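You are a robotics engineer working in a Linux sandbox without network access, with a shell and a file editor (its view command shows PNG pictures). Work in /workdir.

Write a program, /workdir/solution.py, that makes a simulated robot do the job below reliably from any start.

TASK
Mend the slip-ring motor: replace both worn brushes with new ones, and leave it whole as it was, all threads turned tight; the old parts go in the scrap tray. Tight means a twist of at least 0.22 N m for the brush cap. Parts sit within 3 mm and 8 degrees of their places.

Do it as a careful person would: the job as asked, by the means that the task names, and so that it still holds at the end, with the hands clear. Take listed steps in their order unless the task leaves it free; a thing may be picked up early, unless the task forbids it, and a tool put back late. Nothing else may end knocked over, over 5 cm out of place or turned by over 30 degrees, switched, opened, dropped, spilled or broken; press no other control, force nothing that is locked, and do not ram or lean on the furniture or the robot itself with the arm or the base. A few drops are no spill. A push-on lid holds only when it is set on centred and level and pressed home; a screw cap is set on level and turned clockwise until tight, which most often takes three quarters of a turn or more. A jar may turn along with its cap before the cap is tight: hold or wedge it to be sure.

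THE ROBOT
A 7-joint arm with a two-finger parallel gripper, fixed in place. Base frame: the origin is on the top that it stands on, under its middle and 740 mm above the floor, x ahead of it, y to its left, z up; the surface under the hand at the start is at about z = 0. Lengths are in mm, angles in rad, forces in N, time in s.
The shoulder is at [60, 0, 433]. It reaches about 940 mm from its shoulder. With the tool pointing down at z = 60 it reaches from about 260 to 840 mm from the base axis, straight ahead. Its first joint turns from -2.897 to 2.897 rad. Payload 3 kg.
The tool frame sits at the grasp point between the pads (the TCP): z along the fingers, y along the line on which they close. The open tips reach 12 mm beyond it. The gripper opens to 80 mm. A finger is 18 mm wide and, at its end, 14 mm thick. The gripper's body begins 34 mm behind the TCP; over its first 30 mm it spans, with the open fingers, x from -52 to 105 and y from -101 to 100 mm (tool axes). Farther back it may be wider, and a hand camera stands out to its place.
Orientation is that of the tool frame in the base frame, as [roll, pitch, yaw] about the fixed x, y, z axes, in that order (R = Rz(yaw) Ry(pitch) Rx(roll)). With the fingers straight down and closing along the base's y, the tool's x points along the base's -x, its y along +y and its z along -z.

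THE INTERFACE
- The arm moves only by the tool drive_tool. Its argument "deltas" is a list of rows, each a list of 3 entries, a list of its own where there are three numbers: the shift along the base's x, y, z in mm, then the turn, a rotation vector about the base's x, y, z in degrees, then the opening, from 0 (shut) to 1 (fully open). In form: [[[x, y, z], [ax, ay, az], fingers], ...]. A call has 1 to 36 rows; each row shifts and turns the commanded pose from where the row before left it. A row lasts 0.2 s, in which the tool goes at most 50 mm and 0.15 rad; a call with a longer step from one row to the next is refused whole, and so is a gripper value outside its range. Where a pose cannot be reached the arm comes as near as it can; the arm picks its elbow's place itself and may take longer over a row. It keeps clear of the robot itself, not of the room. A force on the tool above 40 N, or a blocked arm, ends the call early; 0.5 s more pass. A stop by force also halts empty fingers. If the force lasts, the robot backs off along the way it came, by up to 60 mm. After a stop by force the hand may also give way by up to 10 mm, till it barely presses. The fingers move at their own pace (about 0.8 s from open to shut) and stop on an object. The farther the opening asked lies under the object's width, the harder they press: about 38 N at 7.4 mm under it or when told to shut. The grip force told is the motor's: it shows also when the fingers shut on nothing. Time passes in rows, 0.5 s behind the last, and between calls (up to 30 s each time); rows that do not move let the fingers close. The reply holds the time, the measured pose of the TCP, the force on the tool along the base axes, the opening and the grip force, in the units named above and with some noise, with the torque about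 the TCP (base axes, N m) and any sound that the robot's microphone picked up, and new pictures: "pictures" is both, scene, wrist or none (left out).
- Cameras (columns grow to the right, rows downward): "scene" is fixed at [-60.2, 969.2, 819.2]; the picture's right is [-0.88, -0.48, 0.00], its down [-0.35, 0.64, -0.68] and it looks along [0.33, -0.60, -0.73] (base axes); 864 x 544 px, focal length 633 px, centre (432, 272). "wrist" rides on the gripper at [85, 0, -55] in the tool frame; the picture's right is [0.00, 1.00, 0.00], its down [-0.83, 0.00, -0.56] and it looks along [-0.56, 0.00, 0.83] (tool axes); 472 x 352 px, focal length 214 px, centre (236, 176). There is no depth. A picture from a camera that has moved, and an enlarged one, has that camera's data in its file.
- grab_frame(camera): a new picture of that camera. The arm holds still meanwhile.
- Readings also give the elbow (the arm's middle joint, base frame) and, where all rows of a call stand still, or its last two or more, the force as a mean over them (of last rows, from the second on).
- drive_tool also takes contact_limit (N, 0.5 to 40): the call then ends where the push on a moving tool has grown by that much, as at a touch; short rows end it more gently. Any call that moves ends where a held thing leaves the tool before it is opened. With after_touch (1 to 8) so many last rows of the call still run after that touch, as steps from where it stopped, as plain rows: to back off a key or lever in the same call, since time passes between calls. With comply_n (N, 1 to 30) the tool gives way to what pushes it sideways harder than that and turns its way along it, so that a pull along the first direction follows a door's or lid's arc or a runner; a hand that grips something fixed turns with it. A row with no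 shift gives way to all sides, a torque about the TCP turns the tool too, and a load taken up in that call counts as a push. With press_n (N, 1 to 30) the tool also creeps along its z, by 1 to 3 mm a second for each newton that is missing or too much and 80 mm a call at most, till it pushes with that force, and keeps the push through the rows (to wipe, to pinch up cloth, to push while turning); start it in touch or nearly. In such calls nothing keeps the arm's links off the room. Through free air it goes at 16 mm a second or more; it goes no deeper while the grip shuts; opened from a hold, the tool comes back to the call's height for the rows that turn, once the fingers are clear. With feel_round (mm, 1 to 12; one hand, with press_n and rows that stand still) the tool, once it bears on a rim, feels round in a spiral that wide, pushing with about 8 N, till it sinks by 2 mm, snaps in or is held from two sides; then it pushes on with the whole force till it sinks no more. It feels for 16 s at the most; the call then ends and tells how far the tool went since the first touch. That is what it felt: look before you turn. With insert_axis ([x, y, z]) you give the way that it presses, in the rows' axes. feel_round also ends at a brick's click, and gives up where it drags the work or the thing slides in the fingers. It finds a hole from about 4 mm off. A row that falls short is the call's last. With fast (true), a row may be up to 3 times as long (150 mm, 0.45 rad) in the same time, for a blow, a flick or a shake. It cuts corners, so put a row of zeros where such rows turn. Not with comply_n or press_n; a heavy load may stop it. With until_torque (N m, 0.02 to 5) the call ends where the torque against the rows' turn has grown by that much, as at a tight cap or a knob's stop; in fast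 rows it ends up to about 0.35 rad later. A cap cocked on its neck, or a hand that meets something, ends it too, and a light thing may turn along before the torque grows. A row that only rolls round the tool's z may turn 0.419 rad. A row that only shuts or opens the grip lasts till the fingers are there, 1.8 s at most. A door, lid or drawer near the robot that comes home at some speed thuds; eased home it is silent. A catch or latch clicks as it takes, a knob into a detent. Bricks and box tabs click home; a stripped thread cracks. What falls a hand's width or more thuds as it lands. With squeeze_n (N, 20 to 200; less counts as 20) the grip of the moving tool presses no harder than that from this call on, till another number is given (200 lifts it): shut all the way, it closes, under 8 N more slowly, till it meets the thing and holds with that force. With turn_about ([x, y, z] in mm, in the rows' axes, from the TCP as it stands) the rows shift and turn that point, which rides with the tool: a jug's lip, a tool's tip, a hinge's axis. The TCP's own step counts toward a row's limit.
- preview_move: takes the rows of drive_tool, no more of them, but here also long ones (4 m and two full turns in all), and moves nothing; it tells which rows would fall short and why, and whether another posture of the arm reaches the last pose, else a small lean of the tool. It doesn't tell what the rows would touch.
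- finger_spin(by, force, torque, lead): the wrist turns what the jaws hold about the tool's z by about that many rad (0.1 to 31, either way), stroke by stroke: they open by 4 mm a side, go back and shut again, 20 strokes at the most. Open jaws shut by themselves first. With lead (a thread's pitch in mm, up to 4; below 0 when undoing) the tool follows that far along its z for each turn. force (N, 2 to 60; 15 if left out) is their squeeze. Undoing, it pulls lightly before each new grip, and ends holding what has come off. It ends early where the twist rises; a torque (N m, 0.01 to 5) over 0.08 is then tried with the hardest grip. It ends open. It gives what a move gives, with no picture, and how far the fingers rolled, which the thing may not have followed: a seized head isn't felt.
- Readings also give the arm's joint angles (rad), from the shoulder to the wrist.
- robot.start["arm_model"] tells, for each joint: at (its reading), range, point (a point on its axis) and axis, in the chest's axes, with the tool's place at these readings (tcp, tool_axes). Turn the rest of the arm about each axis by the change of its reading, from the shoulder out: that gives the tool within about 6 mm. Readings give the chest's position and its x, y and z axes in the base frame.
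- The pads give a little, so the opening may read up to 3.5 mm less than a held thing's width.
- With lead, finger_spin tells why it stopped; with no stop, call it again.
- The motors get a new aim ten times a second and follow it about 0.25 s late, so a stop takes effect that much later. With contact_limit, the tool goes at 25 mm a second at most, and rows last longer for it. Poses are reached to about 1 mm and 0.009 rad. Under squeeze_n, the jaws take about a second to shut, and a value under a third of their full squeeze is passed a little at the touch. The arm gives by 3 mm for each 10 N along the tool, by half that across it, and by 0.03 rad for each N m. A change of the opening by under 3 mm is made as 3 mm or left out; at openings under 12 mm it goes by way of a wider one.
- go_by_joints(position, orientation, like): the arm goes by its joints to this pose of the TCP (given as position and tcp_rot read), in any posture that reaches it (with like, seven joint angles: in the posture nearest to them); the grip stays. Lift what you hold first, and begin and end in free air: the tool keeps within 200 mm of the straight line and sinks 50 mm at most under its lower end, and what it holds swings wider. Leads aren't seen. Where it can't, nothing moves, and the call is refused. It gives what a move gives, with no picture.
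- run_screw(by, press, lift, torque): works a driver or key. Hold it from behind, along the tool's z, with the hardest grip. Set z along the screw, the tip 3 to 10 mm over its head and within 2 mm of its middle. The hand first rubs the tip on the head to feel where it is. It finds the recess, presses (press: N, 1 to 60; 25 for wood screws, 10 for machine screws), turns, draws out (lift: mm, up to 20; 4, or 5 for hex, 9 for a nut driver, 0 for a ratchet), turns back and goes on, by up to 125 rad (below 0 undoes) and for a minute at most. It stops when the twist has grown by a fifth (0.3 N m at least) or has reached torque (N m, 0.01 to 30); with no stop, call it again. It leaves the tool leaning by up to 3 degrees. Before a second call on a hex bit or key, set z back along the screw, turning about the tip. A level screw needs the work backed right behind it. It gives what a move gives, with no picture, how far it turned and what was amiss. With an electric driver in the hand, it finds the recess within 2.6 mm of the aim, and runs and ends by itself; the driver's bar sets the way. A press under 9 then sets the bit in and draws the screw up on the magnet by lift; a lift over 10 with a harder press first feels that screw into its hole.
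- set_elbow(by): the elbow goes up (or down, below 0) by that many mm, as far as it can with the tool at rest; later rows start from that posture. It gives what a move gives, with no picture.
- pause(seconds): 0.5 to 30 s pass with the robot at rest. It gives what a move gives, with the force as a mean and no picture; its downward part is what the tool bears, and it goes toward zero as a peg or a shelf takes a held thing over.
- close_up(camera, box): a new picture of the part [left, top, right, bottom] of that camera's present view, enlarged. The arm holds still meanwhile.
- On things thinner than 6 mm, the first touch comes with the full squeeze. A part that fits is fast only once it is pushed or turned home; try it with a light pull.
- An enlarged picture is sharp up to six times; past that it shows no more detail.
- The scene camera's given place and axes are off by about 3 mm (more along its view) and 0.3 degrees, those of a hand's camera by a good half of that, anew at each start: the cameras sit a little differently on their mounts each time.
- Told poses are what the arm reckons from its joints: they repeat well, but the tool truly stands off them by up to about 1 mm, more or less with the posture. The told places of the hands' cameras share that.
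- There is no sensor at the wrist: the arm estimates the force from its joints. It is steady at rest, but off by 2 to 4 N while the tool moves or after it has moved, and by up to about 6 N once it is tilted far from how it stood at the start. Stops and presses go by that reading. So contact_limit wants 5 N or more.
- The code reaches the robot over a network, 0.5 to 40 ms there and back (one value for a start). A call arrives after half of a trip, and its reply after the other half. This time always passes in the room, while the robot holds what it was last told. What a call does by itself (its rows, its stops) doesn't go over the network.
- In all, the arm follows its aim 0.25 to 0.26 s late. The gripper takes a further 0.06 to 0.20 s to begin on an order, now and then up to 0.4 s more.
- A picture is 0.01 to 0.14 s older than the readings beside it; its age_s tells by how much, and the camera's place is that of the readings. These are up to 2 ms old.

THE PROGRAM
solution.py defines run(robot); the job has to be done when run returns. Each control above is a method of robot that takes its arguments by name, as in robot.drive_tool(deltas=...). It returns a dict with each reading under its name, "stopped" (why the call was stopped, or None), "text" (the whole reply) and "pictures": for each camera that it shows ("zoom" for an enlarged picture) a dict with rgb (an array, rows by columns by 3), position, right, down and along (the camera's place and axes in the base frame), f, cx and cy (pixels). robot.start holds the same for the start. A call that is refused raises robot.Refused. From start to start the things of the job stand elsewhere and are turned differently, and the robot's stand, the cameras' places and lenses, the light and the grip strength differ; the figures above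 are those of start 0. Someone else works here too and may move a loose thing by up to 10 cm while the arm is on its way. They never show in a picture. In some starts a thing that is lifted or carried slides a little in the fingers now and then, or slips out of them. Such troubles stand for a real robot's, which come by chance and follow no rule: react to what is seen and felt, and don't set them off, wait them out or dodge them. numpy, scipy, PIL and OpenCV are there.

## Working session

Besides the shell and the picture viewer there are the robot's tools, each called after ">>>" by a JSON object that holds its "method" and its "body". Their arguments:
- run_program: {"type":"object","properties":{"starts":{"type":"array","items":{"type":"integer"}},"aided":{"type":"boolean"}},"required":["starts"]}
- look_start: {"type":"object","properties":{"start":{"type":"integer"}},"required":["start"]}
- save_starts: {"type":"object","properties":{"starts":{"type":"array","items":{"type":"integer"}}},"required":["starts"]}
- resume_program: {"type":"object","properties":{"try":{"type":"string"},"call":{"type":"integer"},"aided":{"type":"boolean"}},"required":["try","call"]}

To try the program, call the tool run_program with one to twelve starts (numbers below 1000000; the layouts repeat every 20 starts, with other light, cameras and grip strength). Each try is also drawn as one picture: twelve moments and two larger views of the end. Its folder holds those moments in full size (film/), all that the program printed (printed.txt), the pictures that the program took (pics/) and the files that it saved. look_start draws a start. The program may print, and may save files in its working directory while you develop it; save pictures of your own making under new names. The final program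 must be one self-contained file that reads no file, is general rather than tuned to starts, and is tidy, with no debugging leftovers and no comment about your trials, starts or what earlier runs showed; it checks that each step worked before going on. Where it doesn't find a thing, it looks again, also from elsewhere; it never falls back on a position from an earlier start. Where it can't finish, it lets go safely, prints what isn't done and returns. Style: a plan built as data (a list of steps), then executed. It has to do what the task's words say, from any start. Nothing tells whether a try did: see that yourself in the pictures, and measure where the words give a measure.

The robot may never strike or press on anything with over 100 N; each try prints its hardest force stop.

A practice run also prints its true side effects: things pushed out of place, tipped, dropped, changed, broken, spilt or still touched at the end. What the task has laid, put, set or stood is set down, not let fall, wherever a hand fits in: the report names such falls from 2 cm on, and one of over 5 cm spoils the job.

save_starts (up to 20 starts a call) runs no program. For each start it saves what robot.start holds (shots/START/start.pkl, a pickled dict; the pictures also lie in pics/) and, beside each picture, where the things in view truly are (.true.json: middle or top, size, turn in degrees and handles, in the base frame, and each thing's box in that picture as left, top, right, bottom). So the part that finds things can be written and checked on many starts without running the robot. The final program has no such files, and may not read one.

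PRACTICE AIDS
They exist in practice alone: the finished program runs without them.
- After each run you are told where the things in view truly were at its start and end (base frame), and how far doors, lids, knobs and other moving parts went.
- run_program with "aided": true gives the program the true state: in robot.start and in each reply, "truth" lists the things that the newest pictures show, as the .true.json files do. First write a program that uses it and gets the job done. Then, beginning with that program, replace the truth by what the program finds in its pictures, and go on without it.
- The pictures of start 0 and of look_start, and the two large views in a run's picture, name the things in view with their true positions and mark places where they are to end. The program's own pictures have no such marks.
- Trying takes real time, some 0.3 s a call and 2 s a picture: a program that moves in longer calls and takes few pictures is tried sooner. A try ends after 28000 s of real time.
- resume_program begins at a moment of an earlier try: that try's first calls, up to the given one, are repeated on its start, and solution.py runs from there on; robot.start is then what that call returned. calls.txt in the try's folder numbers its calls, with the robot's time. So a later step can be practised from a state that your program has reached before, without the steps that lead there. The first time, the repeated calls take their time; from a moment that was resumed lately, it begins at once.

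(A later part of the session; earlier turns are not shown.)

```bash
cd /workdir; t(){ echo == $1; grep -v "look grab\|close_up" runs/022_start$1/log.txt | sed 's/  */ /g' | grep -v '^ File\|^ *\^\|^ ~' | tail -${2:-5} | cut -c1-${3:-235}; }; t 0 5; t 10 4; t 12 5; t 13 4; t 14 3; t 16 4; t 19 4; grep -B4 REFUSED runs/022_start18/log.txt | cut -c1-230; t 11 14; grep -h "go_by\|straighten" runs/022_start1/log.txt | sed 's/  */ /g' | cut -c1-200
```

```text
== 0
#10 13.4 take_cap_off/grip_cap/pick/feel/shift p[309.4 380.3 139.5] h-89.9 l[-0.11 0.03] n10 e[0.01 0.08 0.11] F[0.3, -0.4, -0.4] M0.0 g80.1/0.0 q[ 0.37 -0.09 -0.67] 
#11 14.9 take_cap_off/grip_cap/pick/grip p[309.6 380.3 139.6] h-89.9 l[-0. 0.03] n3 e[0.21 0.08 0.21] F[0.4, -0.8, 0.8] M-0.12 g53.4/38.0 q[ 0.37 -0.09 -0.67] 
#12 78.2 take_cap_off/spin p[309.2 380.6 150. ] h110.8 l[-0.01 0.34] F[-0.6, 0.1, -0.7] M-0.16 g53.7/31.0 q[ 0.59 0.88 -3.39] (-16.057, 6) it has come off its thread and is still held
#13 79.5 take_cap_off/feel/shift p[309.2 381. 155.2] h110.9 l[-0.05 0.45] n4 e[ 0. 0.4 -4.8] F[-0.4, -0.2, -0.7] M-0.12 g52.7/35.0 q[ 0.58 0.9 -3.4 ] stopped in row 4: the force on the tool changed by as much as was asked; the commande
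TROUBLE take_cap_off ('the cap still holds',)
== 10
#14 79.5 take_cap_off/shift p[310.4 380.3 194.6] h110.3 l[ 0.32 -0.53] n3 e[ 0.5 0. -0.3] F[1.6, 0.3, -1.7] M0.12 g53.9/33.0 q[ 0.53 1.11 -3.43] 
#15 80.3 take_cap_off/put/travel p[310.3 380.5 194.5] h110.4 l[ 0.43 -0.49] n1 e[ 0.25 0.2 -0.31] F[1.6, 0.3, -1.6] M0.13 g53.9/33.1 q[ 0.53 1.11 -3.43] 
#16 87.7 take_cap_off/put/travel p[147.9 350.8 170.1] h-149.9 l[0.08 0.05] n36 e[-2.03 1.1 82.5 ] F[0.4, -0.6, -0.6] M-0.07 g0.0/25.1 q[0.15 0.64 1.1 ] stopped in row 34: the held thing left the tool; the commanded pose is now the meas
TROUBLE take_cap_off/put/travel ('the part slipped out of the fingers',)
== 12
#56 162.4 fit_brush/see_new_brush/find/hover/travel p[319.9 85.7 199.4] h-119.9 l[-3.11 9.45] n10 e[ 0.19 0.18 -0.6 ] F[-0.3, 1.6, 0.0] M0.36 g25.5/0.0 q[-0.18 0.06 -0.74] 
 SEARCH brass v12 s1.00 p[320.52 87.46] h-91.4 | new brush [320.0, 88.0, 27.0] yaw -90.0 tilt 0 0.1s
#58 167.5 fit_brush/see_new_brush/hover/travel p[320.7 112.7 94.7] h-90.1 l[-0.17 0.02] n10 e[ 0.19 0.24 -0.3 ] F[1.1, 0.8, -0.5] M0.39 g25.5/0.0 q[-0.82 2.17 -2.33] 
 FIT brush_shape v13 q0.87 p[319.85 87.54 50.6 ] h-89.9 moved[-0.67 0.08 0.6 ] [0. 0. 0.13] | new brush [320.0, 88.0, 27.0] yaw -90.0 tilt 0 0.0s
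TROUBLE fit_brush/draw_brush/pick/easiest ('there is no room for the hand',)
== 13
#64 182.6 fit_brush/draw_brush/pick/feel/shift p[ 698.4 -174.9 47. ] h-45.4 l[ 0.06 -0.06] n7 e[0.19 0.24 0.22] F[0.6, -1.7, -1.8] M0.03 g31.2/0.1 q[ 0.98 0.09 -2.54] 
#65 184.0 fit_brush/draw_brush/pick/grip p[ 698.3 -175. 46.9] h-45.4 l[ 0.06 -0.06] n3 e[0.09 0.14 0.12] F[0.6, -1.6, -1.8] M0.03 g15.4/36.2 q[ 0.98 0.09 -2.54] 
#66 186.0 fit_brush/draw_brush/feel/shift p[ 698.6 -175.3 71.2] h-45.4 l[ 0.06 -0.23] n11 e[ 0.39 -0.16 -7.58] F[0.7, -0.2, -2.6] M-0.24 g0.0/26.4 q[ 0.92 0.09 -2.53] stopped in row 9: the held thing left the tool; the commanded pose i
TROUBLE fit_brush/draw_brush/feel/shift ('the part slipped out of the fingers',)
== 14
#65 173.8 fit_brush/draw_brush/feel/shift p[369.8 181.8 78.6] h-90.0 l[-0.17 0.09] n11 e[-0.18 -0.03 -0.71] F[-0.7, 1.5, -1.3] M-0.03 g15.4/27.5 q[ 0.48 0. -1.07] 
#66 175.4 fit_brush/see_held_brush/step_aside/travel p[294.4 249.5 199.2] h-90.2 l[-0.4 -0.09] n10 e[ 44.26 -40.51 0.2 ] F[-1.6, 0.4, -1.0] M-0.02 g0.0/19.5 q[-0.04 0.11 -0.74] stopped in row 7: the held thing left the tool; the comman
TROUBLE fit_brush/see_held_brush/step_aside/travel ('the part slipped out of the fingers',)
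== 16
 SEARCH brass v12 s1.00 p[ 137.35 -271.61] h179.9 | new brush [138.0, -270.0, 27.0] yaw 180.0 tilt 0 0.1s
#58 167.9 fit_brush/see_new_brush/hover/travel p[ 162.2 -272.4 95.3] h179.7 l[ 0.15 -0.12] n10 e[-0.15 -0.74 0.3 ] F[1.5, 1.6, -1.1] M-0.05 g25.5/0.1 q[-0.93 2.11 -2.34] 
 FIT brush_shape v13 q0.86 p[ 139.57 -270.11 49.54] h-179.9 moved[ 2.23 1.49 -0.46] [0. 0. 0.33] | new brush [138.0, -270.0, 27.0] yaw 180.0 tilt 0 0.0s
TROUBLE fit_brush/draw_brush/pick/easiest ('there is no room for the hand',)
== 19
 SEARCH brass v12 s0.97 p[ 179.52 -270.55] h-100.9 | new brush [182.0, -270.0, 27.0] yaw 180.0 tilt 0 0.1s
#60 171.6 fit_brush/see_new_brush/hover/travel p[ 205.4 -269.7 94.6] h179.9 l[-0.09 -0.11] n10 e[ 0.88 0.87 -0.4 ] F[-1.3, 0.3, 0.8] M0.0 g25.4/0.1 q[ 0.39 0.09 -1.23] 
 FIT brush_shape v13 q0.78 p[ 182.43 -270.43 49.7 ] h-179.8 moved[ 2.91 0.12 -0.3 ] [0. 0. 0.23] | new brush [182.0, -270.0, 27.0] yaw 180.0 tilt 0 0.0s
TROUBLE fit_brush/draw_brush/pick/easiest ('there is no room for the hand',)
#35  135.4 scrap_brush/step_aside/travel p[ 230.4 -199.8  198.6] h179.8 l[0.21 0.06] n1 e[ 0.05  0.33 -0.4 ] F[0.3, 0.5, -0.8] M0.06 g15.5/26.8 q[ 0.89 -1.62 -1.73]  
#36  137.3 scrap_brush/step_aside/travel p[ 430.6 -201.2  198.3] h179.8 l[ 0.21 -0.  ] n7 e[ 0.32 -0.16 -0.7 ] F[0.4, 0.3, 0.2] M0.09 g15.5/26.7 q[ 0.94 -1.39 -1.35]  
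#37  138.1 scrap_brush/find/hover/travel p[ 430.8 -201.4  199.6] h179.8 l[ 0.21 -0.  ] n1 e[ 0.43 -0.31 -0.4 ] F[0.9, 0.2, 0.1] M0.06 g15.5/26.9 q[ 0.94 -1.39 -1.35]  
#38  139.3 scrap_brush/find/hover/travel/straighten/shift p[ 430.1 -200.7  298.5] h179.8 l[0.32 0.06] n4 e[-0.4   0.48  0.05] F[0.2, -0.5, -2.2] M0.02 g15.5/27.0 q[ 0.93 -1.73 -1.24]  
REFUSED go_by_joints it found no way there; nothing moved
== 11
#108 231.5 screw_cap_on/shift p[160.1 350.5 52.2] h-60.1 l[ 0.1 -0.05] n3 e[-0.15 -0.12 0.08] F[-1.3, -0.3, -2.1] M0.12 g53.8/28.8 q[ 0.59 -0.01 -0.75] 
#109 234.5 screw_cap_on/travel p[359.3 279.6 191.7] h-90.3 l[-0. -0.21] n12 e[-0.23 0. -0.53] F[-1.2, -1.1, -0.7] M0.19 g53.8/28.8 q[ 0.13 -0.22 -0.87] 
 FIT cap_shape v24 q0.90 p[359.34 279.74 203.17] h-90.3 moved[-0.16 0. 0.57] [ 2.63 -0.01 0.01] in tool [ -0.14 -0.08 -11.47] [-0.02 -2.58 -0. ] | brush cap [359.0, 280.0, 186.0] yaw 59.0 tilt 0 0.0s
#111 235.4 screw_cap_on p[359.5 280. 175.6] h-90.2 l[-0. -0.21] n2 e[-0.03 0.4 0.37] F[-0.4, -0.7, -0.8] M0.22 g53.8/28.8 q[ 0.18 -0.2 -0.9 ] 
#112 238.3 screw_cap_on/feel/shift p[359.7 279.5 146.3] h-90.2 l[-0. -0.09] n12 e[ 0.18 -0.22 5.96] F[-0.5, 1.1, -0.2] M0.26 g53.8/29.1 q[ 0.28 -0.13 -0.95] stopped in row 12: the force on the tool changed by as much as was asked; the 
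#113 296.9 screw_cap_on/spin p[360.2 279.8 139.8] h140.2 l[0.2 0.21] F[0.7, -0.8, -2.2] M0.22 g68.6/0.1 q[ 0.31 -0.2 1.19] (15.045, 7) the twist at the wrist rose to the torque asked for
#114 298.2 screw_cap_on/open p[360.2 279.8 139.8] h140.2 l[0.2 0.21] n3 e[0. 0. 0.] F[0.7, -0.7, -2.2] M0.22 g79.4/0.1 q[ 0.31 -0.2 1.19] 
#115 302.1 screw_cap_on p[359.8 280.1 139.5] h-90.2 l[-0. -0.32] n17 e[-0.4 0.3 -0.3] F[0.2, -1.2, -1.4] M0.24 g79.4/0.1 q[ 0.31 0.18 -0.57] 
#116 303.6 screw_cap_on/grip p[360. 280.1 139.4] h-90.2 l[-0. -0.32] n3 e[-0.08 0.21 -0.31] F[0.4, -1.4, -1.3] M0.18 g53.8/28.5 q[ 0.31 0.18 -0.58] 
#117 305.1 screw_cap_on p[359.8 279.8 139.8] h-112.5 l[0.14 0.04] n5 e[-0.28 -0.09 0.09] F[0.8, -2.2, -1.1] M0.44 g53.8/29.0 q[ 0.31 0.13 -0.28] 
#118 306.6 screw_cap_on/open p[359.8 279.8 139.7] h-113.1 l[0.14 0.04] n3 e[-0.2 -0.06 -0.04] F[0.4, -0.9, -1.4] M0.12 g79.8/0.1 q[ 0.31 0.13 -0.27] 
#119 307.9 screw_cap_on/shift p[359.5 279.7 189.7] h-113.0 l[ 0.25 -0.01] n4 e[-0.5 -0.16 -0.04] F[0.6, -1.0, -1.9] M0.23 g79.8/0.0 q[ 0.13 0.23 -0.36] 
#120 309.7 screw_cap_on/see_cap/hover/travel p[359.7 334.6 197.1] h-90.7 l[0. 0.09] n6 e[-0.26 -0.13 0.1 ] F[0.1, -2.2, -1.3] M0.18 g79.8/0.0 q[ 0.2 0.3 -0.61] 
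 FIT cap_shape v25 q0.86 p[359.72 280.43 150.2 ] h0.0 moved[-0.03 0.7 -1.8 ] [0. 0. 0.] | brush cap [360.0, 280.0, 135.0] yaw -134.0 tilt 0 0.0s
#38 129.4 scrap_brush/see_slots/hover/travel/straighten/shift p[323.4 755.2 216.9] h60.2 l[19.03 -6.68] n2 e[-0.35 -0.37 0.19] F[0.0, -0.2, -0.1] M0.0 g25.4/0.0 q[ 1.07 0.71 -2.51] 
#39 131.3 scrap_brush/see_slots/hover/travel/straighten p[323.8 755.1 217.2] h60.2 l[18.92 -6.43] F[-0.6, -1.4, -1.6] M-0.08 g25.4/0.1 q[ 0.9 0.04 -2.93] 
#61 174.7 fit_brush/see_new_brush/hover/travel/straighten/shift p[374.2 237.6 206.1] h-119.9 l[0.05 0.08] n1 e[ 0.14 0.4 -0.29] F[-0.1, -0.8, -2.0] M-0.09 g25.4/0.1 q[ 0.08 -0.98 -0.55] 
#62 177.2 fit_brush/see_new_brush/hover/travel/straighten p[373.6 237. 206.2] h-120.0 l[0.25 0.09] F[-0.3, -1.1, -1.2] M0.03 g25.4/0.1 q[ 0.04 -0.04 -0.41] 
```

```bash
cd /workdir; ls; ls dev runs; wc -l dev/*.py; cat dev/build.sh; cat dev/p1_head.py dev/p2_vision.py
```

```text
dev
pics
runs
shots
solution.py
start0
dev:
base.py
build.sh
ed.py
geo.py
lg.sh
lib.py
mont.py
p1_head.py
p2_vision.py
p3_find.py
p4_arm.py
p5_job.py
t1.py
t2.py
t3.py
t4.py
t5.py
t6.py
t7.py
t8.py
t9.py
wrap.py
x1.py

runs:
002_start0
003_start0
004_start0
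005_start0
006_start0
007_start0
008_start0
009_start0
010_start1
011_start0
011_start1
016_start2
017_start2
018_start2
019_start2
019_start3
019_start4
019_start5
020_start2
020_start3
020_start4
020_start5
020_start6
020_start7
020_start8
020_start9
021_start5
022_start0
022_start1
022_start10
022_start11
022_start12
022_start13
022_start14
022_start15
022_start16
022_start17
022_start18
022_start19
   49 dev/base.py
    8 dev/ed.py
   29 dev/geo.py
   65 dev/lib.py
    9 dev/mont.py
  118 dev/p1_head.py
  231 dev/p2_vision.py
   82 dev/p3_find.py
  223 dev/p4_arm.py
  372 dev/p5_job.py
    8 dev/t1.py
   24 dev/t2.py
   38 dev/t3.py
   17 dev/t4.py
   17 dev/t5.py
   11 dev/t6.py
   11 dev/t7.py
   15 dev/t8.py
   13 dev/t9.py
   65 dev/wrap.py
   17 dev/x1.py
 1422 total
#!/bin/bash
cd /workdir; cat dev/p[0-9]_*.py > solution.py
for f in "$@"; do cat dev/$f.py >> solution.py; done
python3 -c "import ast;ast.parse(open('/workdir/solution.py').read())"; python3 -m pyflakes solution.py 2>/dev/null | head
"""Change both brushes of the slip-ring motor.

Lengths are in mm, angles in rad. Things are found by their colours and then placed exactly by fitting
their edges in enlarged pictures of the hand camera, which is first calibrated on the fingers.
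"""
import itertools

import cv2
import numpy as np
from scipy import ndimage
from scipy.spatial.transform import Rotation

X, Y, Z = np.eye(3)
NOTHING = np.zeros((0, 3))

# The arm.
STAND_RADIUS, STAND_HEIGHT = 250.0, 110.0
JOINT_MARGINS, LEAST_BEND = (0.1, 0.1, 0.1, 0.03, 0.1, 0.1, 0.2), 0.8
ROLL_MIDDLE, ELBOW_DRIFT = -0.78, 0.6
ALL_ROUND = np.arange(12) * np.pi / 6

# The hand, in tool axes.
CAMERA_PLACE, CAMERA_AIM = (85.0, 0.0, -55.0), (0.0, 0.0, 70.0)
FULL_OPENING = 80.0
FINGER_TIP, FINGER_HALF_WIDTH, FINGER_THICKNESS = 12.0, 9.0, 14.0
PAD_FRONT, PAD_TOP = 9.2, -6.35
PAD_SEAM_FRONT, PAD_SEAM_TOP = 9.2, 7.9     # how far behind the pad's face it meets the white finger

# The parts. The motor's frame lies on the bench under the cap, with x towards the shaft.
CAP_RADIUS, CAP_HEIGHT, CAP_CHAMFER, CAP_SEATED_TOP, THREAD_PITCH = 27.0, 33.0, 2.0, 152.0, 2.0
HOLDER_RADIUS, HOLDER_TOP, THREAD_START = 22.0, 130.0, 124.5
SLOTS, SLOT_THICKNESS, SLOT_WIDTH, SLOT_CHAMFER = (-10.0, 10.0), 10.5, 16.5, 1.0
MOTOR_AXIS_HEIGHT = 66.0
MOTOR_DRUMS = ((-43, 50, 41), (48, 184, 61), (184, 218, 8))     # from x, to x, radius
MOTOR_FEET = (58, -78, 0), (165, 78, 20)
BRUSH_THICKNESS, BRUSH_WIDTH, BRUSH_LENGTH, HEAD_HEIGHT, BEVEL = 10.0, 16.0, 46.0, 10.0, 0.4
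NEW_CARBON, WORN_CARBON, CARBON_PLAY = 24.0, 12.0, 0.2
BRUSH_TOP_IN_MOTOR, BRUSH_TOP_IN_RACK = 148.0, 50.0
TRAY_SIZE, TRAY_RIM, TRAY_FLOOR = (120.0, 100.0), 40.0, 6.0
LEAFLET_WIDTH, LEAFLET_HEIGHT, LEAFLET_LEAN, LEAFLET_DEPTH = 425.0, 262.0, 145.0, 195.0
CAP_GRIP_DEPTH, BRUSH_GRIP_DEPTH = 11.0, 3.0     # of the TCP under a part's top


class Trouble(Exception):
    """A step did not work out."""


# ---------------------------------------------------------------- geometry

def unit(v):
    return v / np.linalg.norm(v, axis=-1, keepdims=True)


def wrap(angle):
    return (angle + np.pi) % (2 * np.pi) - np.pi


def turn(rotation_vector):
    return Rotation.from_rotvec(rotation_vector).as_matrix()


def heading_of(v):
    return np.arctan2(v[1], v[0])


def at_height(point, z):
    return np.array([point[0], point[1], z])


def grid(*axes):
    return np.stack(np.meshgrid(*axes, indexing="ij"), -1).reshape(-1, len(axes)).astype(float)


def hanging(heading, tilt=0.0):
    """Axes with z down and x at the heading; a tilt swings z towards the heading and raises x."""
    return turn(Z * heading) @ np.diag([1.0, -1.0, -1.0]) @ turn(Y * tilt)


class Pose:
    """A frame: origin p, and axes as the columns of R."""

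    def __init__(self, p, R=np.eye(3)):
        self.p, self.R = np.array(p, float), R

    def __call__(self, points):
        return np.asarray(points, float) @ self.R.T + self.p

    def __matmul__(self, other):
        return Pose(self(other.p), self.R @ other.R)

    def inverse(self):
        return Pose(-self.p @ self.R, self.R.T)

    def shifted(self, by):
        return Pose(self.p + by, self.R)

    @property
    def heading(self):
        """The heading of x, also where a hanging frame is tilted about its y."""
        return heading_of(np.cross(self.R[:, 1], Z * np.sign(self.R[2, 2])))


def blend(start, end, share):
    rotation = Rotation.from_matrix(end.R @ start.R.T).as_rotvec()
    return Pose(start.p + share * (end.p - start.p), turn(share * rotation) @ start.R)


def on_bench(point, heading):
    return Pose(at_height(point, 0), turn(Z * heading))


def box_distance(points, low, high):
    outside = np.maximum(np.asarray(low) - points, points - np.asarray(high))
    return np.linalg.norm(np.maximum(outside, 0), axis=-1) + np.minimum(outside.max(-1), 0)


def cylinder_distance(radial, along, radius, start, end):
    return box_distance(np.stack([radial, along], -1), (-radius, start), (radius, end))


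# ---------------------------------------------------------------- pictures

BENCH_RED, BENCH_BLUE = -0.52, -0.19
COLOURS = {
    "bench": lambda red, blue, level: (red < -0.3) & (red + blue < -0.45),
    "motor": lambda red, blue, level: (red + blue > -0.42) & (blue - red > 0.16) & (red < -0.08),
    "tray": lambda red, blue, level: (red > 0.65) & (blue > -0.45),
    "brass": lambda red, blue, level: (red > -0.2) & (red < 0.45) & (blue < -0.6),
    "rust": lambda red, blue, level: (red > 0.05) & (red < 0.5) & (blue < -0.12) & (blue > -0.55),
    "white": lambda red, blue, level: (np.hypot(red, blue) < 0.19) & (level > 1.45),
    "carbon": lambda red, blue, level: (np.hypot(red + 0.04, blue) < 0.17) & (level < 1.25),
    "black": lambda red, blue, level: (np.hypot(red + 0.04, blue) < 0.17) & (level < 0.9),
}


def log_ratios(rgb):
    """Brightness, and the logarithms of red and of blue over green."""
    smooth = cv2.GaussianBlur(rgb.astype(np.float32), (0, 0), 0.8) + 4
    return smooth.mean(2), np.log(smooth[..., 0] / smooth[..., 1]), np.log(smooth[..., 2] / smooth[..., 1])


def camera_pose(picture):
    axes = np.array([picture["right"], picture["down"], picture["along"]], float)
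    return Pose(picture["position"], Rotation.from_matrix(axes.T).as_matrix())


class View:
    """A picture with its camera. Colours and brightness are measured against those of the green bench."""

    def __init__(self, picture, camera):
        self.rgb = picture["rgb"].astype(np.float32)
        self.eye, self.axes = camera.p, camera.R.T
        self.focal = picture["f"]
        self.centre = np.array([picture["cx"], picture["cy"]]) - 0.5
        self.size = np.array(self.rgb.shape[1::-1])
        self.blind = np.zeros(self.rgb.shape[:2], np.uint8)
        self.level, self.red, self.blue = log_ratios(self.rgb)
        bench = self.mask("bench")
        if bench.mean() > 0.03:
            self.red += BENCH_RED - np.median(self.red[bench])
            self.blue += BENCH_BLUE - np.median(self.blue[bench])
        self.level /= np.median(self.level[bench] if bench.mean() > 0.03 else self.level)

    def cover(self, points):
        """Disregard what shows within the outline of these points."""
        cv2.fillConvexPoly(self.blind, cv2.convexHull(np.rint(self.project(points)).astype(np.int32)), 1)

    def project(self, points):
        local = (np.asarray(points, float) - self.eye) @ self.axes.T
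        return self.centre + self.focal * local[..., :2] / np.maximum(local[..., 2:], 1e-3)

    def on_level(self, pixels, z):
        """Where the rays through these pixels meet the height z."""
        rays = (np.asarray(pixels, float) - self.centre) / self.focal @ self.axes[:2] + self.axes[2]
        return self.eye + rays * (z - self.eye[2]) / np.minimum(rays[..., 2:], -1e-3)

    def contains(self, pixels, margin=0):
        return ((pixels >= margin) & (pixels <= self.size - 1 - margin)).all(-1)

    def sample(self, image, points, outside=0.0):
        """The image's values where these points show."""
        pixels = self.project(points)
        column, row = np.moveaxis(np.rint(np.clip(pixels, 0, self.size - 1)).astype(int), -1, 0)
        return np.where(self.contains(pixels) & (self.blind[row, column] == 0), image[row, column], outside)

    def mask(self, colour):
        """Where a colour of the table shows; "a|b" is either, "not a" the rest."""
        if colour.startswith("not "):
            return ~self.mask(colour[4:])
        return np.any([COLOURS[name](self.red, self.blue, self.level) for name in colour.split("|")], 0)


# ---------------------------------------------------------------- edge fitting
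# A shape maps the eye's place in a thing's frame to its visible edges: rows of point and tangent.

def line(start, end, count):
    start, end = np.array(start, float), np.array(end, float)
    along = (np.arange(count)[:, None] + 0.5) / count
    return np.hstack([start + along * (end - start), np.tile(unit(end - start), (count, 1))])


def circle(radius, z, count=72):
    a = np.arange(count) * 2 * np.pi / count
    c, s, zero = np.cos(a), np.sin(a), np.zeros(count)
    return np.stack([radius * c, radius * s, zero + z, -s, c, zero], 1)


def unhidden(edges, eye, boxes):
    """The edges that none of the boxes (low corner, high corner) hides."""
    points = edges[:, :3]
    ray = unit(eye - points) + 1e-9
    seen = np.ones(len(edges), bool)
    for low, high in boxes:
        a, b = (np.asarray(low) - points) / ray, (np.asarray(high) - points) / ray
        seen &= np.maximum(a, b).min(1) < np.maximum(np.minimum(a, b).max(1), 0) + 0.05
    return edges[seen]


def box_edges(low, high, spacing=1.2):
    edges = []
    for axis in range(3):
        for corner in itertools.product(*[(low[i],) if i == axis else (low[i], high[i]) for i in range(3)]):
            start, way = np.array(corner, float), np.eye(3)[axis]
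            length = high[axis] - low[axis]
            edges.append(line(start + way, start + way * (length - 1), min(12, int(length / spacing))))
    return np.vstack(edges)


def finger_shape(gap):
    def shape(eye):
        edges = []
        for side in (-1, 1):
            front, top = side * (gap / 2 + PAD_SEAM_FRONT), side * (gap / 2 + PAD_SEAM_TOP)
            edges += [line((PAD_FRONT, front, PAD_TOP + 2), (PAD_FRONT, front, 8), 16),
                      line((PAD_FRONT - 2, top, PAD_TOP), (2 - PAD_FRONT, top, PAD_TOP), 16)]
        return np.vstack(edges)
    return shape


def cap_shape(eye):
    """The cap's outline. Its frame lies in the middle of its top, with z towards the open end."""
    reach = np.hypot(eye[0], eye[1])
    edges = []
    for z, end_seen in ((CAP_CHAMFER, eye[2] < 0), (CAP_HEIGHT, eye[2] > CAP_HEIGHT)):
        rim = circle(CAP_RADIUS, z)
        edges.append(rim[(rim[:, :2] @ eye[:2] > CAP_RADIUS ** 2) != end_seen])
    if reach > CAP_RADIUS:
        for angle in heading_of(eye) + np.arccos(CAP_RADIUS / reach) * np.array([-1, 1]):
            foot = CAP_RADIUS * np.array([np.cos(angle), np.sin(angle), 0])
            edges.append(line(foot + 2 * Z, foot + (CAP_HEIGHT - 2) * Z, 8))
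    return np.vstack(edges)


def holder_shape(eye):
    """The holder's rim and the chamfers of its slots. Its frame lies in the middle of its top."""
    rim = circle(HOLDER_RADIUS, 0)
    edges = [rim[rim[:, :2] @ unit(eye)[:2] < HOLDER_RADIUS / 5]]
    for side, (out, z) in itertools.product((-1, 1), ((0, -SLOT_CHAMFER), (SLOT_CHAMFER, 0))):
        y = side * (SLOT_WIDTH / 2 + out)
        edges.append(line((-18, y, z), (18, y, z), 16))
        for slot in SLOTS:
            x = slot + side * (SLOT_THICKNESS / 2 + out)
            if out or side * (x - eye[0]) > -0.5 * eye[2]:
                edges.append(line((x, -7, z), (x, 7, z), 8))
    return np.vstack(edges)


def brush_shape(carbon_length, hidden_by=()):
    """A brush's head and carbon. Its frame lies in the middle of the head's top, with z towards the carbon."""
    half = np.array([BRUSH_THICKNESS, BRUSH_WIDTH]) / 2
    boxes = [(np.r_[-half, BEVEL], np.r_[half, HEAD_HEIGHT]),
             (np.r_[CARBON_PLAY - half, BRUSH_LENGTH - carbon_length], np.r_[half - CARBON_PLAY, BRUSH_LENGTH - 2 * BEVEL])]
    edges = np.vstack([box_edges(*box) for box in boxes])
    spring = ((-4, -4, HEAD_HEIGHT), (4, 4, BRUSH_LENGTH - carbon_length))
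    return lambda eye: unhidden(edges, eye, [*boxes, spring, *hidden_by])


def contrast(view, pixels, normals, reach):
    """How sharply the colour changes at each half pixel across each edge point, on a scale from 0 to 1."""
    steps = np.arange(-reach - 0.5, reach + 0.6, 0.5)
    image = cv2.GaussianBlur(view.rgb, (0, 0), 1.0)
    across = pixels[:, None] + steps[:, None] * normals[:, None]
    tangents = normals[:, None, ::-1] * [1, -1]
    colours = np.mean([cv2.remap(image, (across + k * tangents).astype(np.float32), None, cv2.INTER_LINEAR,
                                 borderMode=cv2.BORDER_REPLICATE) for k in (-2, 0, 2)], 0)
    change = colours[:, 2:] - colours[:, :-2]
    grey = change.mean(2, keepdims=True)
    strength = np.linalg.norm(grey + 2 * (change - grey), axis=2)
    level = ndimage.uniform_filter1d(colours.mean(2), 41, axis=1, mode="nearest")[:, 1:-1]
    strength /= level + 20
    return strength / (strength + 0.08)


def fit_edges(views, shape, pose, moves):
    """Shift and turn the pose within the moves (rows of shift and rotation vector) till its edges match.

    Returns the pose and the share of the edge points that lie on an edge of the pictures.
    """
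    moves = np.array(moves, float)
    random = np.random.default_rng(0)
    share = 0.0
    for spread in (1.0, 0.5, 0.2, 0, 0, 0):
        seen = []
        for view in views:
            edges = shape(pose.inverse()(view.eye))
            points, tangents = pose(edges[:, :3]), edges[:, 3:] @ pose.R.T
            inside = view.contains(view.project(points), 4)
            points, tangents = points[inside], tangents[inside]
            pixels = view.project(points)
            normals = unit(view.project(points + 0.1 * tangents) - pixels)[:, ::-1] * [1, -1]
            flow = moves[:, None, :3] + np.cross(moves[:, None, 3:], points - pose.p)
            slopes = ((view.project(points + 0.01 * flow) - pixels) * normals).sum(2).T * 100
            if len(points):
                seen.append((view, pixels, normals, slopes))
        if not seen:
            return pose, 0.0
        slopes = np.vstack([item[3] for item in seen])
        reach = int(np.clip(spread * np.abs(slopes).sum(1).max(), 3, 120))
        profiles = np.vstack([contrast(*item[:3], reach) for item in seen])
        rows = np.arange(len(slopes))
        if spread:
            blur = max(1.0, spread * np.linalg.norm(slopes, axis=1).mean() / 6)
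            profiles = ndimage.gaussian_filter1d(profiles, blur, axis=1)
            step = np.zeros(len(moves))
            for scale, count in ((1, 8000), (0.3, 1500), (0.1, 500)):
                trials = np.clip(step + scale * spread * random.uniform(-1, 1, (count, len(moves))), -spread, spread)
                index = np.clip(np.rint(2 * (trials @ slopes.T + reach)).astype(int), 0, 4 * reach)
                step = trials[profiles[rows, index].mean(1).argmax()]
        else:
            peak = profiles[:, 1:-1].argmax(1) + 1
            before, best, after = (profiles[rows, peak + k] for k in (-1, 0, 1))
            sharp = (best >= np.maximum(before, after)) & (best > 0.25)
            offset = (peak + np.clip(0.5 * (before - after) / (before - 2 * best + after - 1e-9), -1, 1)) / 2 - reach
            step = np.zeros(len(moves))
            for _ in range(5):
                weight = sharp * best / (1 + (offset - slopes @ step) ** 2)
                step = np.linalg.solve(slopes.T * weight @ slopes + 20 * np.eye(len(moves)), slopes.T * weight @ offset)
            share = np.mean(sharp & (np.abs(offset - slopes @ step) < 2))
        move = step @ moves
        pose = Pose(pose.p + move[:3], turn(move[3:]) @ pose.R)
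    return pose, share


def shifts(*vectors):
    return [np.r_[v, 0, 0, 0] for v in vectors]


def turns(*vectors):
    return [np.r_[0, 0, 0, v] for v in vectors]
```

```bash
cd /workdir; cat dev/p3_find.py dev/p4_arm.py
```

```text
# ---------------------------------------------------------------- rough search by colour
# A template lists colours, each with the points of the thing's frame that should show it and the share of
# them that is enough.

def outline(low, high, z, spacing):
    points = grid(*[np.linspace(a, b, int((b - a) / spacing) + 2) for a, b in zip(low, high)], [z])
    return points[(np.isclose(points[:, :2], low) | np.isclose(points[:, :2], high)).any(1)]


def motor_template():
    shell = [(x, (radius - 3) * np.cos(a), MOTOR_AXIS_HEIGHT + (radius - 3) * np.sin(a))
             for start, end, radius in MOTOR_DRUMS[:2] for x in np.linspace(start + 12, end - 16, 4)
             for a in np.radians([0, 45, 90, 135, 180, 225, 315]) if abs(x) > 30 or np.sin(a) < 0.5]
    shell += list(grid(np.linspace(MOTOR_FEET[0][0] + 5, MOTOR_FEET[1][0] - 5, 4), [-72, 72], [6]))
    cap = np.vstack([circle(CAP_RADIUS - 3, CAP_SEATED_TOP - depth, 8)[:, :3] for depth in (2, 28)])
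    return [("motor", np.array(shell), 1), ("black", cap, 1), ("bench", outline((-100, -120), (250, 120), 0, 40), 0.45)]


def leaflet_template():
    """The leaflet's frame lies in the middle of its front edge, with y towards its back."""
    slope = np.hypot(LEAFLET_LEAN, LEAFLET_HEIGHT)
    face = np.array([X, [0, LEAFLET_LEAN / slope, LEAFLET_HEIGHT / slope], 0 * Z])
    inner, outer = (outline((-LEAFLET_WIDTH / 2 - margin, -margin), (LEAFLET_WIDTH / 2 + margin, slope + margin), 0, 35)
                    for margin in (-7, 9))
    middle = grid(np.linspace(-0.4, 0.4, 9) * LEAFLET_WIDTH, np.linspace(0.1, 0.7, 6) * slope, [0])
    return [("white", inner @ face, 1), ("bench", outer[outer[:, 1] < 0.6 * slope] @ face, 1),
            ("motor|black", middle @ face, 0.15), ("white", middle @ face, 0.4)]


def tray_template():
    half = np.array(TRAY_SIZE) / 2
    rims = [outline(margin - half, half - margin, z, 15) for z, margin in ((TRAY_RIM - 1, 2), (2, 5))]
    return [("tray", np.vstack(rims), 1)]


def cap_template():
    solid = np.vstack([circle(radius, z, 10)[:, :3] for radius, z in ((12, 31), (25, 31), (25, 2))])
    return [("black", solid, 1), ("not black", circle(CAP_RADIUS + 22, CAP_HEIGHT / 2, 16)[:, :3], 0.8)]


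def standing_brush_template(head_colour):
    head = grid([-3.5, 0, 3.5], [-6.5, 0, 6.5], BRUSH_TOP_IN_RACK - np.array([1, 8]))
    return [(head_colour, head, 1), ("not " + head_colour, circle(22, BRUSH_TOP_IN_RACK, 12)[:, :3], 0.7)]


def search(view, template, around, reach, step, count=1):
    """The best places of a template within reach of a point: a list of score (0 to 1) and pose."""
    images = [view.mask(colour).astype(np.float32) for colour, _, _ in template]

    def scores(trials):
        cos, sin = np.cos(trials[:, 2:]), np.sin(trials[:, 2:])
        total = 1.0
        for image, (_, points, enough) in zip(images, template):
            x, y, z = points.T
            placed = np.stack([trials[:, :1] + cos * x - sin * y, trials[:, 1:2] + sin * x + cos * y, 0 * cos + z], -1)
            total = total * np.minimum(view.sample(image, placed, 0.3 * enough).mean(1) / enough, 1)
        return total ** (1 / len(images))

    steps = np.array([step, step, np.pi / 8])
    offsets = np.arange(-reach, reach + 1, step)
    places = grid(offsets + around[0], offsets + around[1], [0])
    places = places[view.sample(ndimage.maximum_filter(images[0], 61), places + Z * template[0][1][:, 2].mean()) > 0]
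    if not len(places):
        return [(0.0, on_bench(around, 0))]
    trials = (places[:, None] + grid([0], [0], np.arange(-np.pi, np.pi, steps[2]))).reshape(-1, 3)
    rough = np.concatenate([scores(part) for part in np.array_split(trials, len(trials) // 5000 + 1)])
    nearby = grid(*[np.linspace(-1, 1, 7)] * 3) * steps
    found = []
    for _ in range(12 * count):
        best = trials[rough.argmax()]
        rough[(np.abs(trials - best) < 2.1 * steps).all(1)] = 0
        for scale in (1, 0.6, 0.3, 0.15):
            fine = scores(best + scale * nearby)
            best = best + scale * nearby[fine > fine.max() - 0.005].mean(0)
        found.append((fine.max(), on_bench(best, best[2])))
    distinct = []
    for score, pose in sorted(found, key=lambda item: -item[0]):
        if all(np.linalg.norm(pose.p - other.p) > 4 * step for _, other in distinct):
            distinct.append((score, pose))
    return distinct[:count]


# ---------------------------------------------------------------- the arm

def lean_and_heading(pose):
    """A hanging frame as the rotation vector that leans it from upright, and its heading before that."""
    axis = np.cross(-Z, pose.R[:, 2])
    lean = axis / (np.linalg.norm(axis) + 1e-12) * np.arctan2(np.linalg.norm(axis), -pose.R[2, 2])
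    return lean, heading_of(turn(-lean) @ pose.R[:, 0])


def roll_at(pose):
    """About where the last joint stands with the tool at this pose."""
    return ROLL_MIDDLE + wrap(np.pi + heading_of(pose.p) - lean_and_heading(pose)[1] - ROLL_MIDDLE)


def way_between(start, end, step, roll):
    """Poses from start to end, a row apart at most, and where the last joint then stands if it began at roll."""
    (lean, heading), (end_lean, end_heading) = lean_and_heading(start), lean_and_heading(end)
    swing, sweep = wrap(end_heading - heading), wrap(heading_of(end.p) - heading_of(start.p))
    if abs(swing) + abs(sweep) > 0.3:
        swing += 2 * np.pi * np.round((roll + sweep - swing - ROLL_MIDDLE) / (2 * np.pi))
    angle = abs(swing) + np.linalg.norm(end_lean - lean)
    count = int(max(np.linalg.norm(end.p - start.p) / step, angle / 0.14)) + 1
    poses = [Pose(start.p + t * (end.p - start.p), turn(lean + t * (end_lean - lean)) @ hanging(heading + t * swing))
             for t in np.arange(1, count + 1) / count]
    return poses, roll + sweep - swing


def hand_points():
    """Points on the gripper's body, the hand camera and the wrist."""
    return np.vstack([grid([-35, 0, 35], np.linspace(-101, 101, 9), [-34, -64, -100]),
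                      grid([-52], [-35, 0, 35], [-45, -64, -100]),
                      grid([70, 105], [-25, 25], [-34, -75]),
                      *[circle(60, z, 8)[:, :3] for z in (-130, -170, -210)]])


def finger_points(gap):
    offsets = gap / 2 + np.array([0, FINGER_THICKNESS])
    return np.vstack([grid([-FINGER_HALF_WIDTH, FINGER_HALF_WIDTH], np.r_[offsets, -offsets], [FINGER_TIP, -6]),
                      grid([-12, 12], [-offsets[1] - 14, offsets[1] + 14], [-22])])


class Joints:
    """The arm's kinematics."""

    def __init__(self, start):
        model = start["arm_model"]
        chest = Pose(start["chest position"], np.transpose(start["chest axes"]))
        self.angles, self.limits = np.array(model["at"]), np.array(model["range"])
        self.points, self.axes = chest(model["point"]), np.array(model["axis"]) @ chest.R.T
        self.tool = chest @ Pose(model["tcp"], np.transpose(model["tool_axes"]))

    def forward(self, angles):
        """The tool's pose, and a point on each joint's axis and that axis."""
        link, points, axes = Pose(0 * Z), [], []
        for point, axis, rotation in zip(self.points, self.axes, turn(self.axes * (angles - self.angles)[:, None])):
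            points.append(link(point))
            axes.append(link.R @ axis)
            link = link @ Pose(point - rotation @ point, rotation)
        return link @ self.tool, np.array(points), np.array(axes)

    def posture(self, target):
        """The angles that reach a pose with the elbow straight up, or None if the arm cannot or hardly can."""
        angles = np.array([heading_of(target.p - self.points[0]), 0.3, 0, 2.0, 0, 0.9, roll_at(target)])
        free = np.arange(7) != 2
        for _ in range(30):
            tool, points, axes = self.forward(angles)
            miss = np.r_[target.p - tool.p, 300 * Rotation.from_matrix(target.R @ tool.R.T).as_rotvec()]
            if np.linalg.norm(miss) < 0.5:
                room = np.minimum(angles - self.limits[:, 0], self.limits[:, 1] - angles)
                return angles if (room > JOINT_MARGINS).all() and angles[3] > LEAST_BEND else None
            slopes = np.hstack([np.cross(axes, tool.p - points), 300 * axes])[free]
            step = np.linalg.solve(slopes @ slopes.T + 100 * np.eye(6), slopes @ miss)
            angles[free] += step / max(1, np.abs(step).max() / 0.4)
        return None

    def within_reach(self, point, heading):
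        """The tool at a point, upright or leaning as far as it needs to get there."""
        axis = np.cross(unit(at_height(point - self.points[0], 0)), Z)
        poses = [Pose(point, turn(np.radians(lean) * axis) @ hanging(heading)) for lean in (0, 5, -5, 10, -10, 15, 20, 30)]
        return next((pose for pose in poses if self.posture(pose) is not None), poses[0])


class Arm:
    """Moves the tool, works the fingers and takes pictures."""

    def __init__(self, robot):
        self.robot, self.reply, self.joints = robot, robot.start, Joints(robot.start)
        self.aim, self.opening = self.pose, FULL_OPENING
        self.load, self.held_width = NOTHING, None      # the outline of what is held, in tool axes
        along = unit(np.subtract(CAMERA_AIM, CAMERA_PLACE))
        self.mount = Pose(CAMERA_PLACE, np.array([Y, np.cross(along, Y), along]).T)

    @property
    def pose(self):
        return Pose(self.reply["position"], Rotation.from_euler("xyz", self.reply["tcp_rot"]).as_matrix())

    @property
    def gap(self):
        return self.reply["finger_gap"]

    @property
    def roll(self):
        """What roll_at tells of the present pose, in the winding that the last joint is really in."""
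        joint = self.reply["joint angles"][6]
        return joint + wrap(roll_at(self.pose) - joint)

    def call(self, control, **arguments):
        """Use a control and tell why it stopped, if it did."""
        reply = getattr(self.robot, control)(**arguments)
        self.reply = {**self.reply, **reply}
        return reply["stopped"] or ""

    def move(self, *targets, step=40.0, rest=0, **options):
        """Go through the targets. Returns whether a touch ended the move."""
        here, roll, rows = self.aim, self.roll, []
        for target in targets:
            poses, roll = way_between(here, target, step, roll)
            for pose in poses:
                rotation = Rotation.from_matrix(pose.R @ here.R.T).as_rotvec(degrees=True)
                rows.append([(pose.p - here.p).tolist(), rotation.tolist(), self.opening / FULL_OPENING])
                here = pose
        rows += [[[0, 0, 0], [0, 0, 0], self.opening / FULL_OPENING]] * rest
        for first in range(0, len(rows), 36):
            stopped = self.call("drive_tool", deltas=rows[first:first + 36], **options)
            way = unit(here.p - self.aim.p + 1e-9)
            self.aim = self.pose if stopped else here
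            if self.held_width and ("left the tool" in stopped or abs(self.gap - self.held_width) > 5):
                self.load, self.held_width = NOTHING, None
                raise Trouble("the part slipped out of the fingers")
            if "as much as was asked" in stopped:
                self.aim = here.shifted(way * ((self.pose.p - here.p) @ way))
                return True
            if stopped and "feel_round" not in options:
                raise Trouble(stopped)
        if np.linalg.norm(self.pose.p - self.aim.p) > 8:
            self.aim = self.pose
            raise Trouble("the arm does not reach its aim")
        if targets and not options:
            self.aim = blend(here, self.pose, 0.3)      # the arm's own aim is not told and drifts from the one kept here
        return False

    def shift(self, by, step=15.0, **options):
        return self.move(self.aim.shifted(by), step=step, **options)

    def feel(self, by, force=6.0):
        """Shift slowly so far or till a touch. Returns whether it was a touch."""
        return self.shift(by, step=3.0, contact_limit=force)

    def straighten(self):
        """Bring the elbow back over the arm, from where the rows let it drift. The tool dips on the way."""
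        angles, wanted = np.array(self.reply["joint angles"]), self.joints.posture(self.aim)
        if wanted is not None:
            heights = [self.joints.forward(angles + t * (wanted - angles))[0].p[2] for t in np.linspace(0, 1, 7)]
            if np.ptp(heights) > 6:
                self.shift(np.ptp(heights) * Z, step=30)
            orientation = Rotation.from_matrix(self.aim.R).as_euler("xyz")
            self.call("go_by_joints", position=self.aim.p.tolist(), orientation=orientation.tolist(), like=wanted.tolist())

    def spin(self, by, **options):
        """Turn what lies between the fingers until the wrist stops by itself. Returns why, and how far it rolled."""
        rolled, stopped = 0.0, ""
        while not stopped and abs(by - rolled) > 0.5:
            stopped = self.call("finger_spin", by=by - rolled, lead=np.sign(by) * THREAD_PITCH, **options)
            rolled += np.sign(by) * max(abs(self.reply["fingers rolled"]), 0.5)
        self.aim = self.pose
        if "still held" not in stopped:
            self.opening, self.load, self.held_width = self.gap, NOTHING, None
        return stopped, abs(rolled)

    def open(self, gap):
        self.opening, self.load, self.held_width = min(gap, FULL_OPENING), NOTHING, None
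        self.move(rest=3)

    def grip(self, outline, force=40.0):
        """Shut the fingers on a thing with this outline."""
        load = self.pose.inverse()(outline)
        self.opening = 0.0
        self.move(rest=3, squeeze_n=force)
        if not -7 < self.gap - np.ptp(load[:, 1]) < 5:
            raise Trouble(f"the fingers shut to {self.gap:.0f} mm on a part of {np.ptp(load[:, 1]):.0f} mm")
        self.load, self.held_width = load, self.gap

    def view(self, picture, camera):
        if camera == "scene":
            return View(picture, camera_pose(picture))
        view, half = View(picture, self.pose @ self.mount), self.gap / 2
        for side in (-1, 1):
            view.cover(self.pose(np.vstack([grid([-11, 11], side * (half + np.array([-1, 16])), [14, -8]),
                                            grid([-18, 18], side * (half + np.array([10, 36])), [-34])])))
        if self.held_width:
            view.cover(self.pose(1.2 * self.load))
        return view

    def look(self, camera="wrist"):
        self.call("grab_frame", camera=camera)
        return self.view(self.reply["pictures"][camera], camera)

    def look_at(self, points, margin=8):
        """An enlarged picture by the hand camera that takes in these points."""
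        whole = self.view(self.robot.start["pictures"]["wrist"], "wrist")
        pixels = np.clip(whole.project(points), 0, whole.size)
        size = whole.size * np.clip(((np.ptp(pixels, axis=0) + 2 * margin) / whole.size).max(), 1 / 6, 1)
        corner = np.clip((pixels.min(0) + pixels.max(0) - size) / 2, 0, whole.size - size)
        self.call("close_up", camera="wrist", box=np.rint(np.r_[corner, corner + size]).astype(int).tolist())
        return self.view(self.reply["pictures"]["zoom"], "wrist")

    def calibrate(self):
        """Shift the hand camera's place till the fingers show where they are."""
        shape = finger_shape(self.gap)
        points = shape(None)[:, :3]
        for reach in (5.0, 1.0, 1.0):
            tool = self.pose
            if reach > 1:
                views = [self.view(self.robot.start["pictures"]["wrist"], "wrist")]
            else:
                views = [self.look_at(tool(points[side * points[:, 1] > 0]), 20) for side in (-1, 1)]
            fingers, share = fit_edges(views, shape, tool, shifts(*(reach * tool.R.T)))
            self.mount = self.mount.shifted(-tool.inverse()(fingers.p))
            if reach == 1 and share > 0.7:
                return
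        raise Trouble("the fingers are not seen clearly")
```

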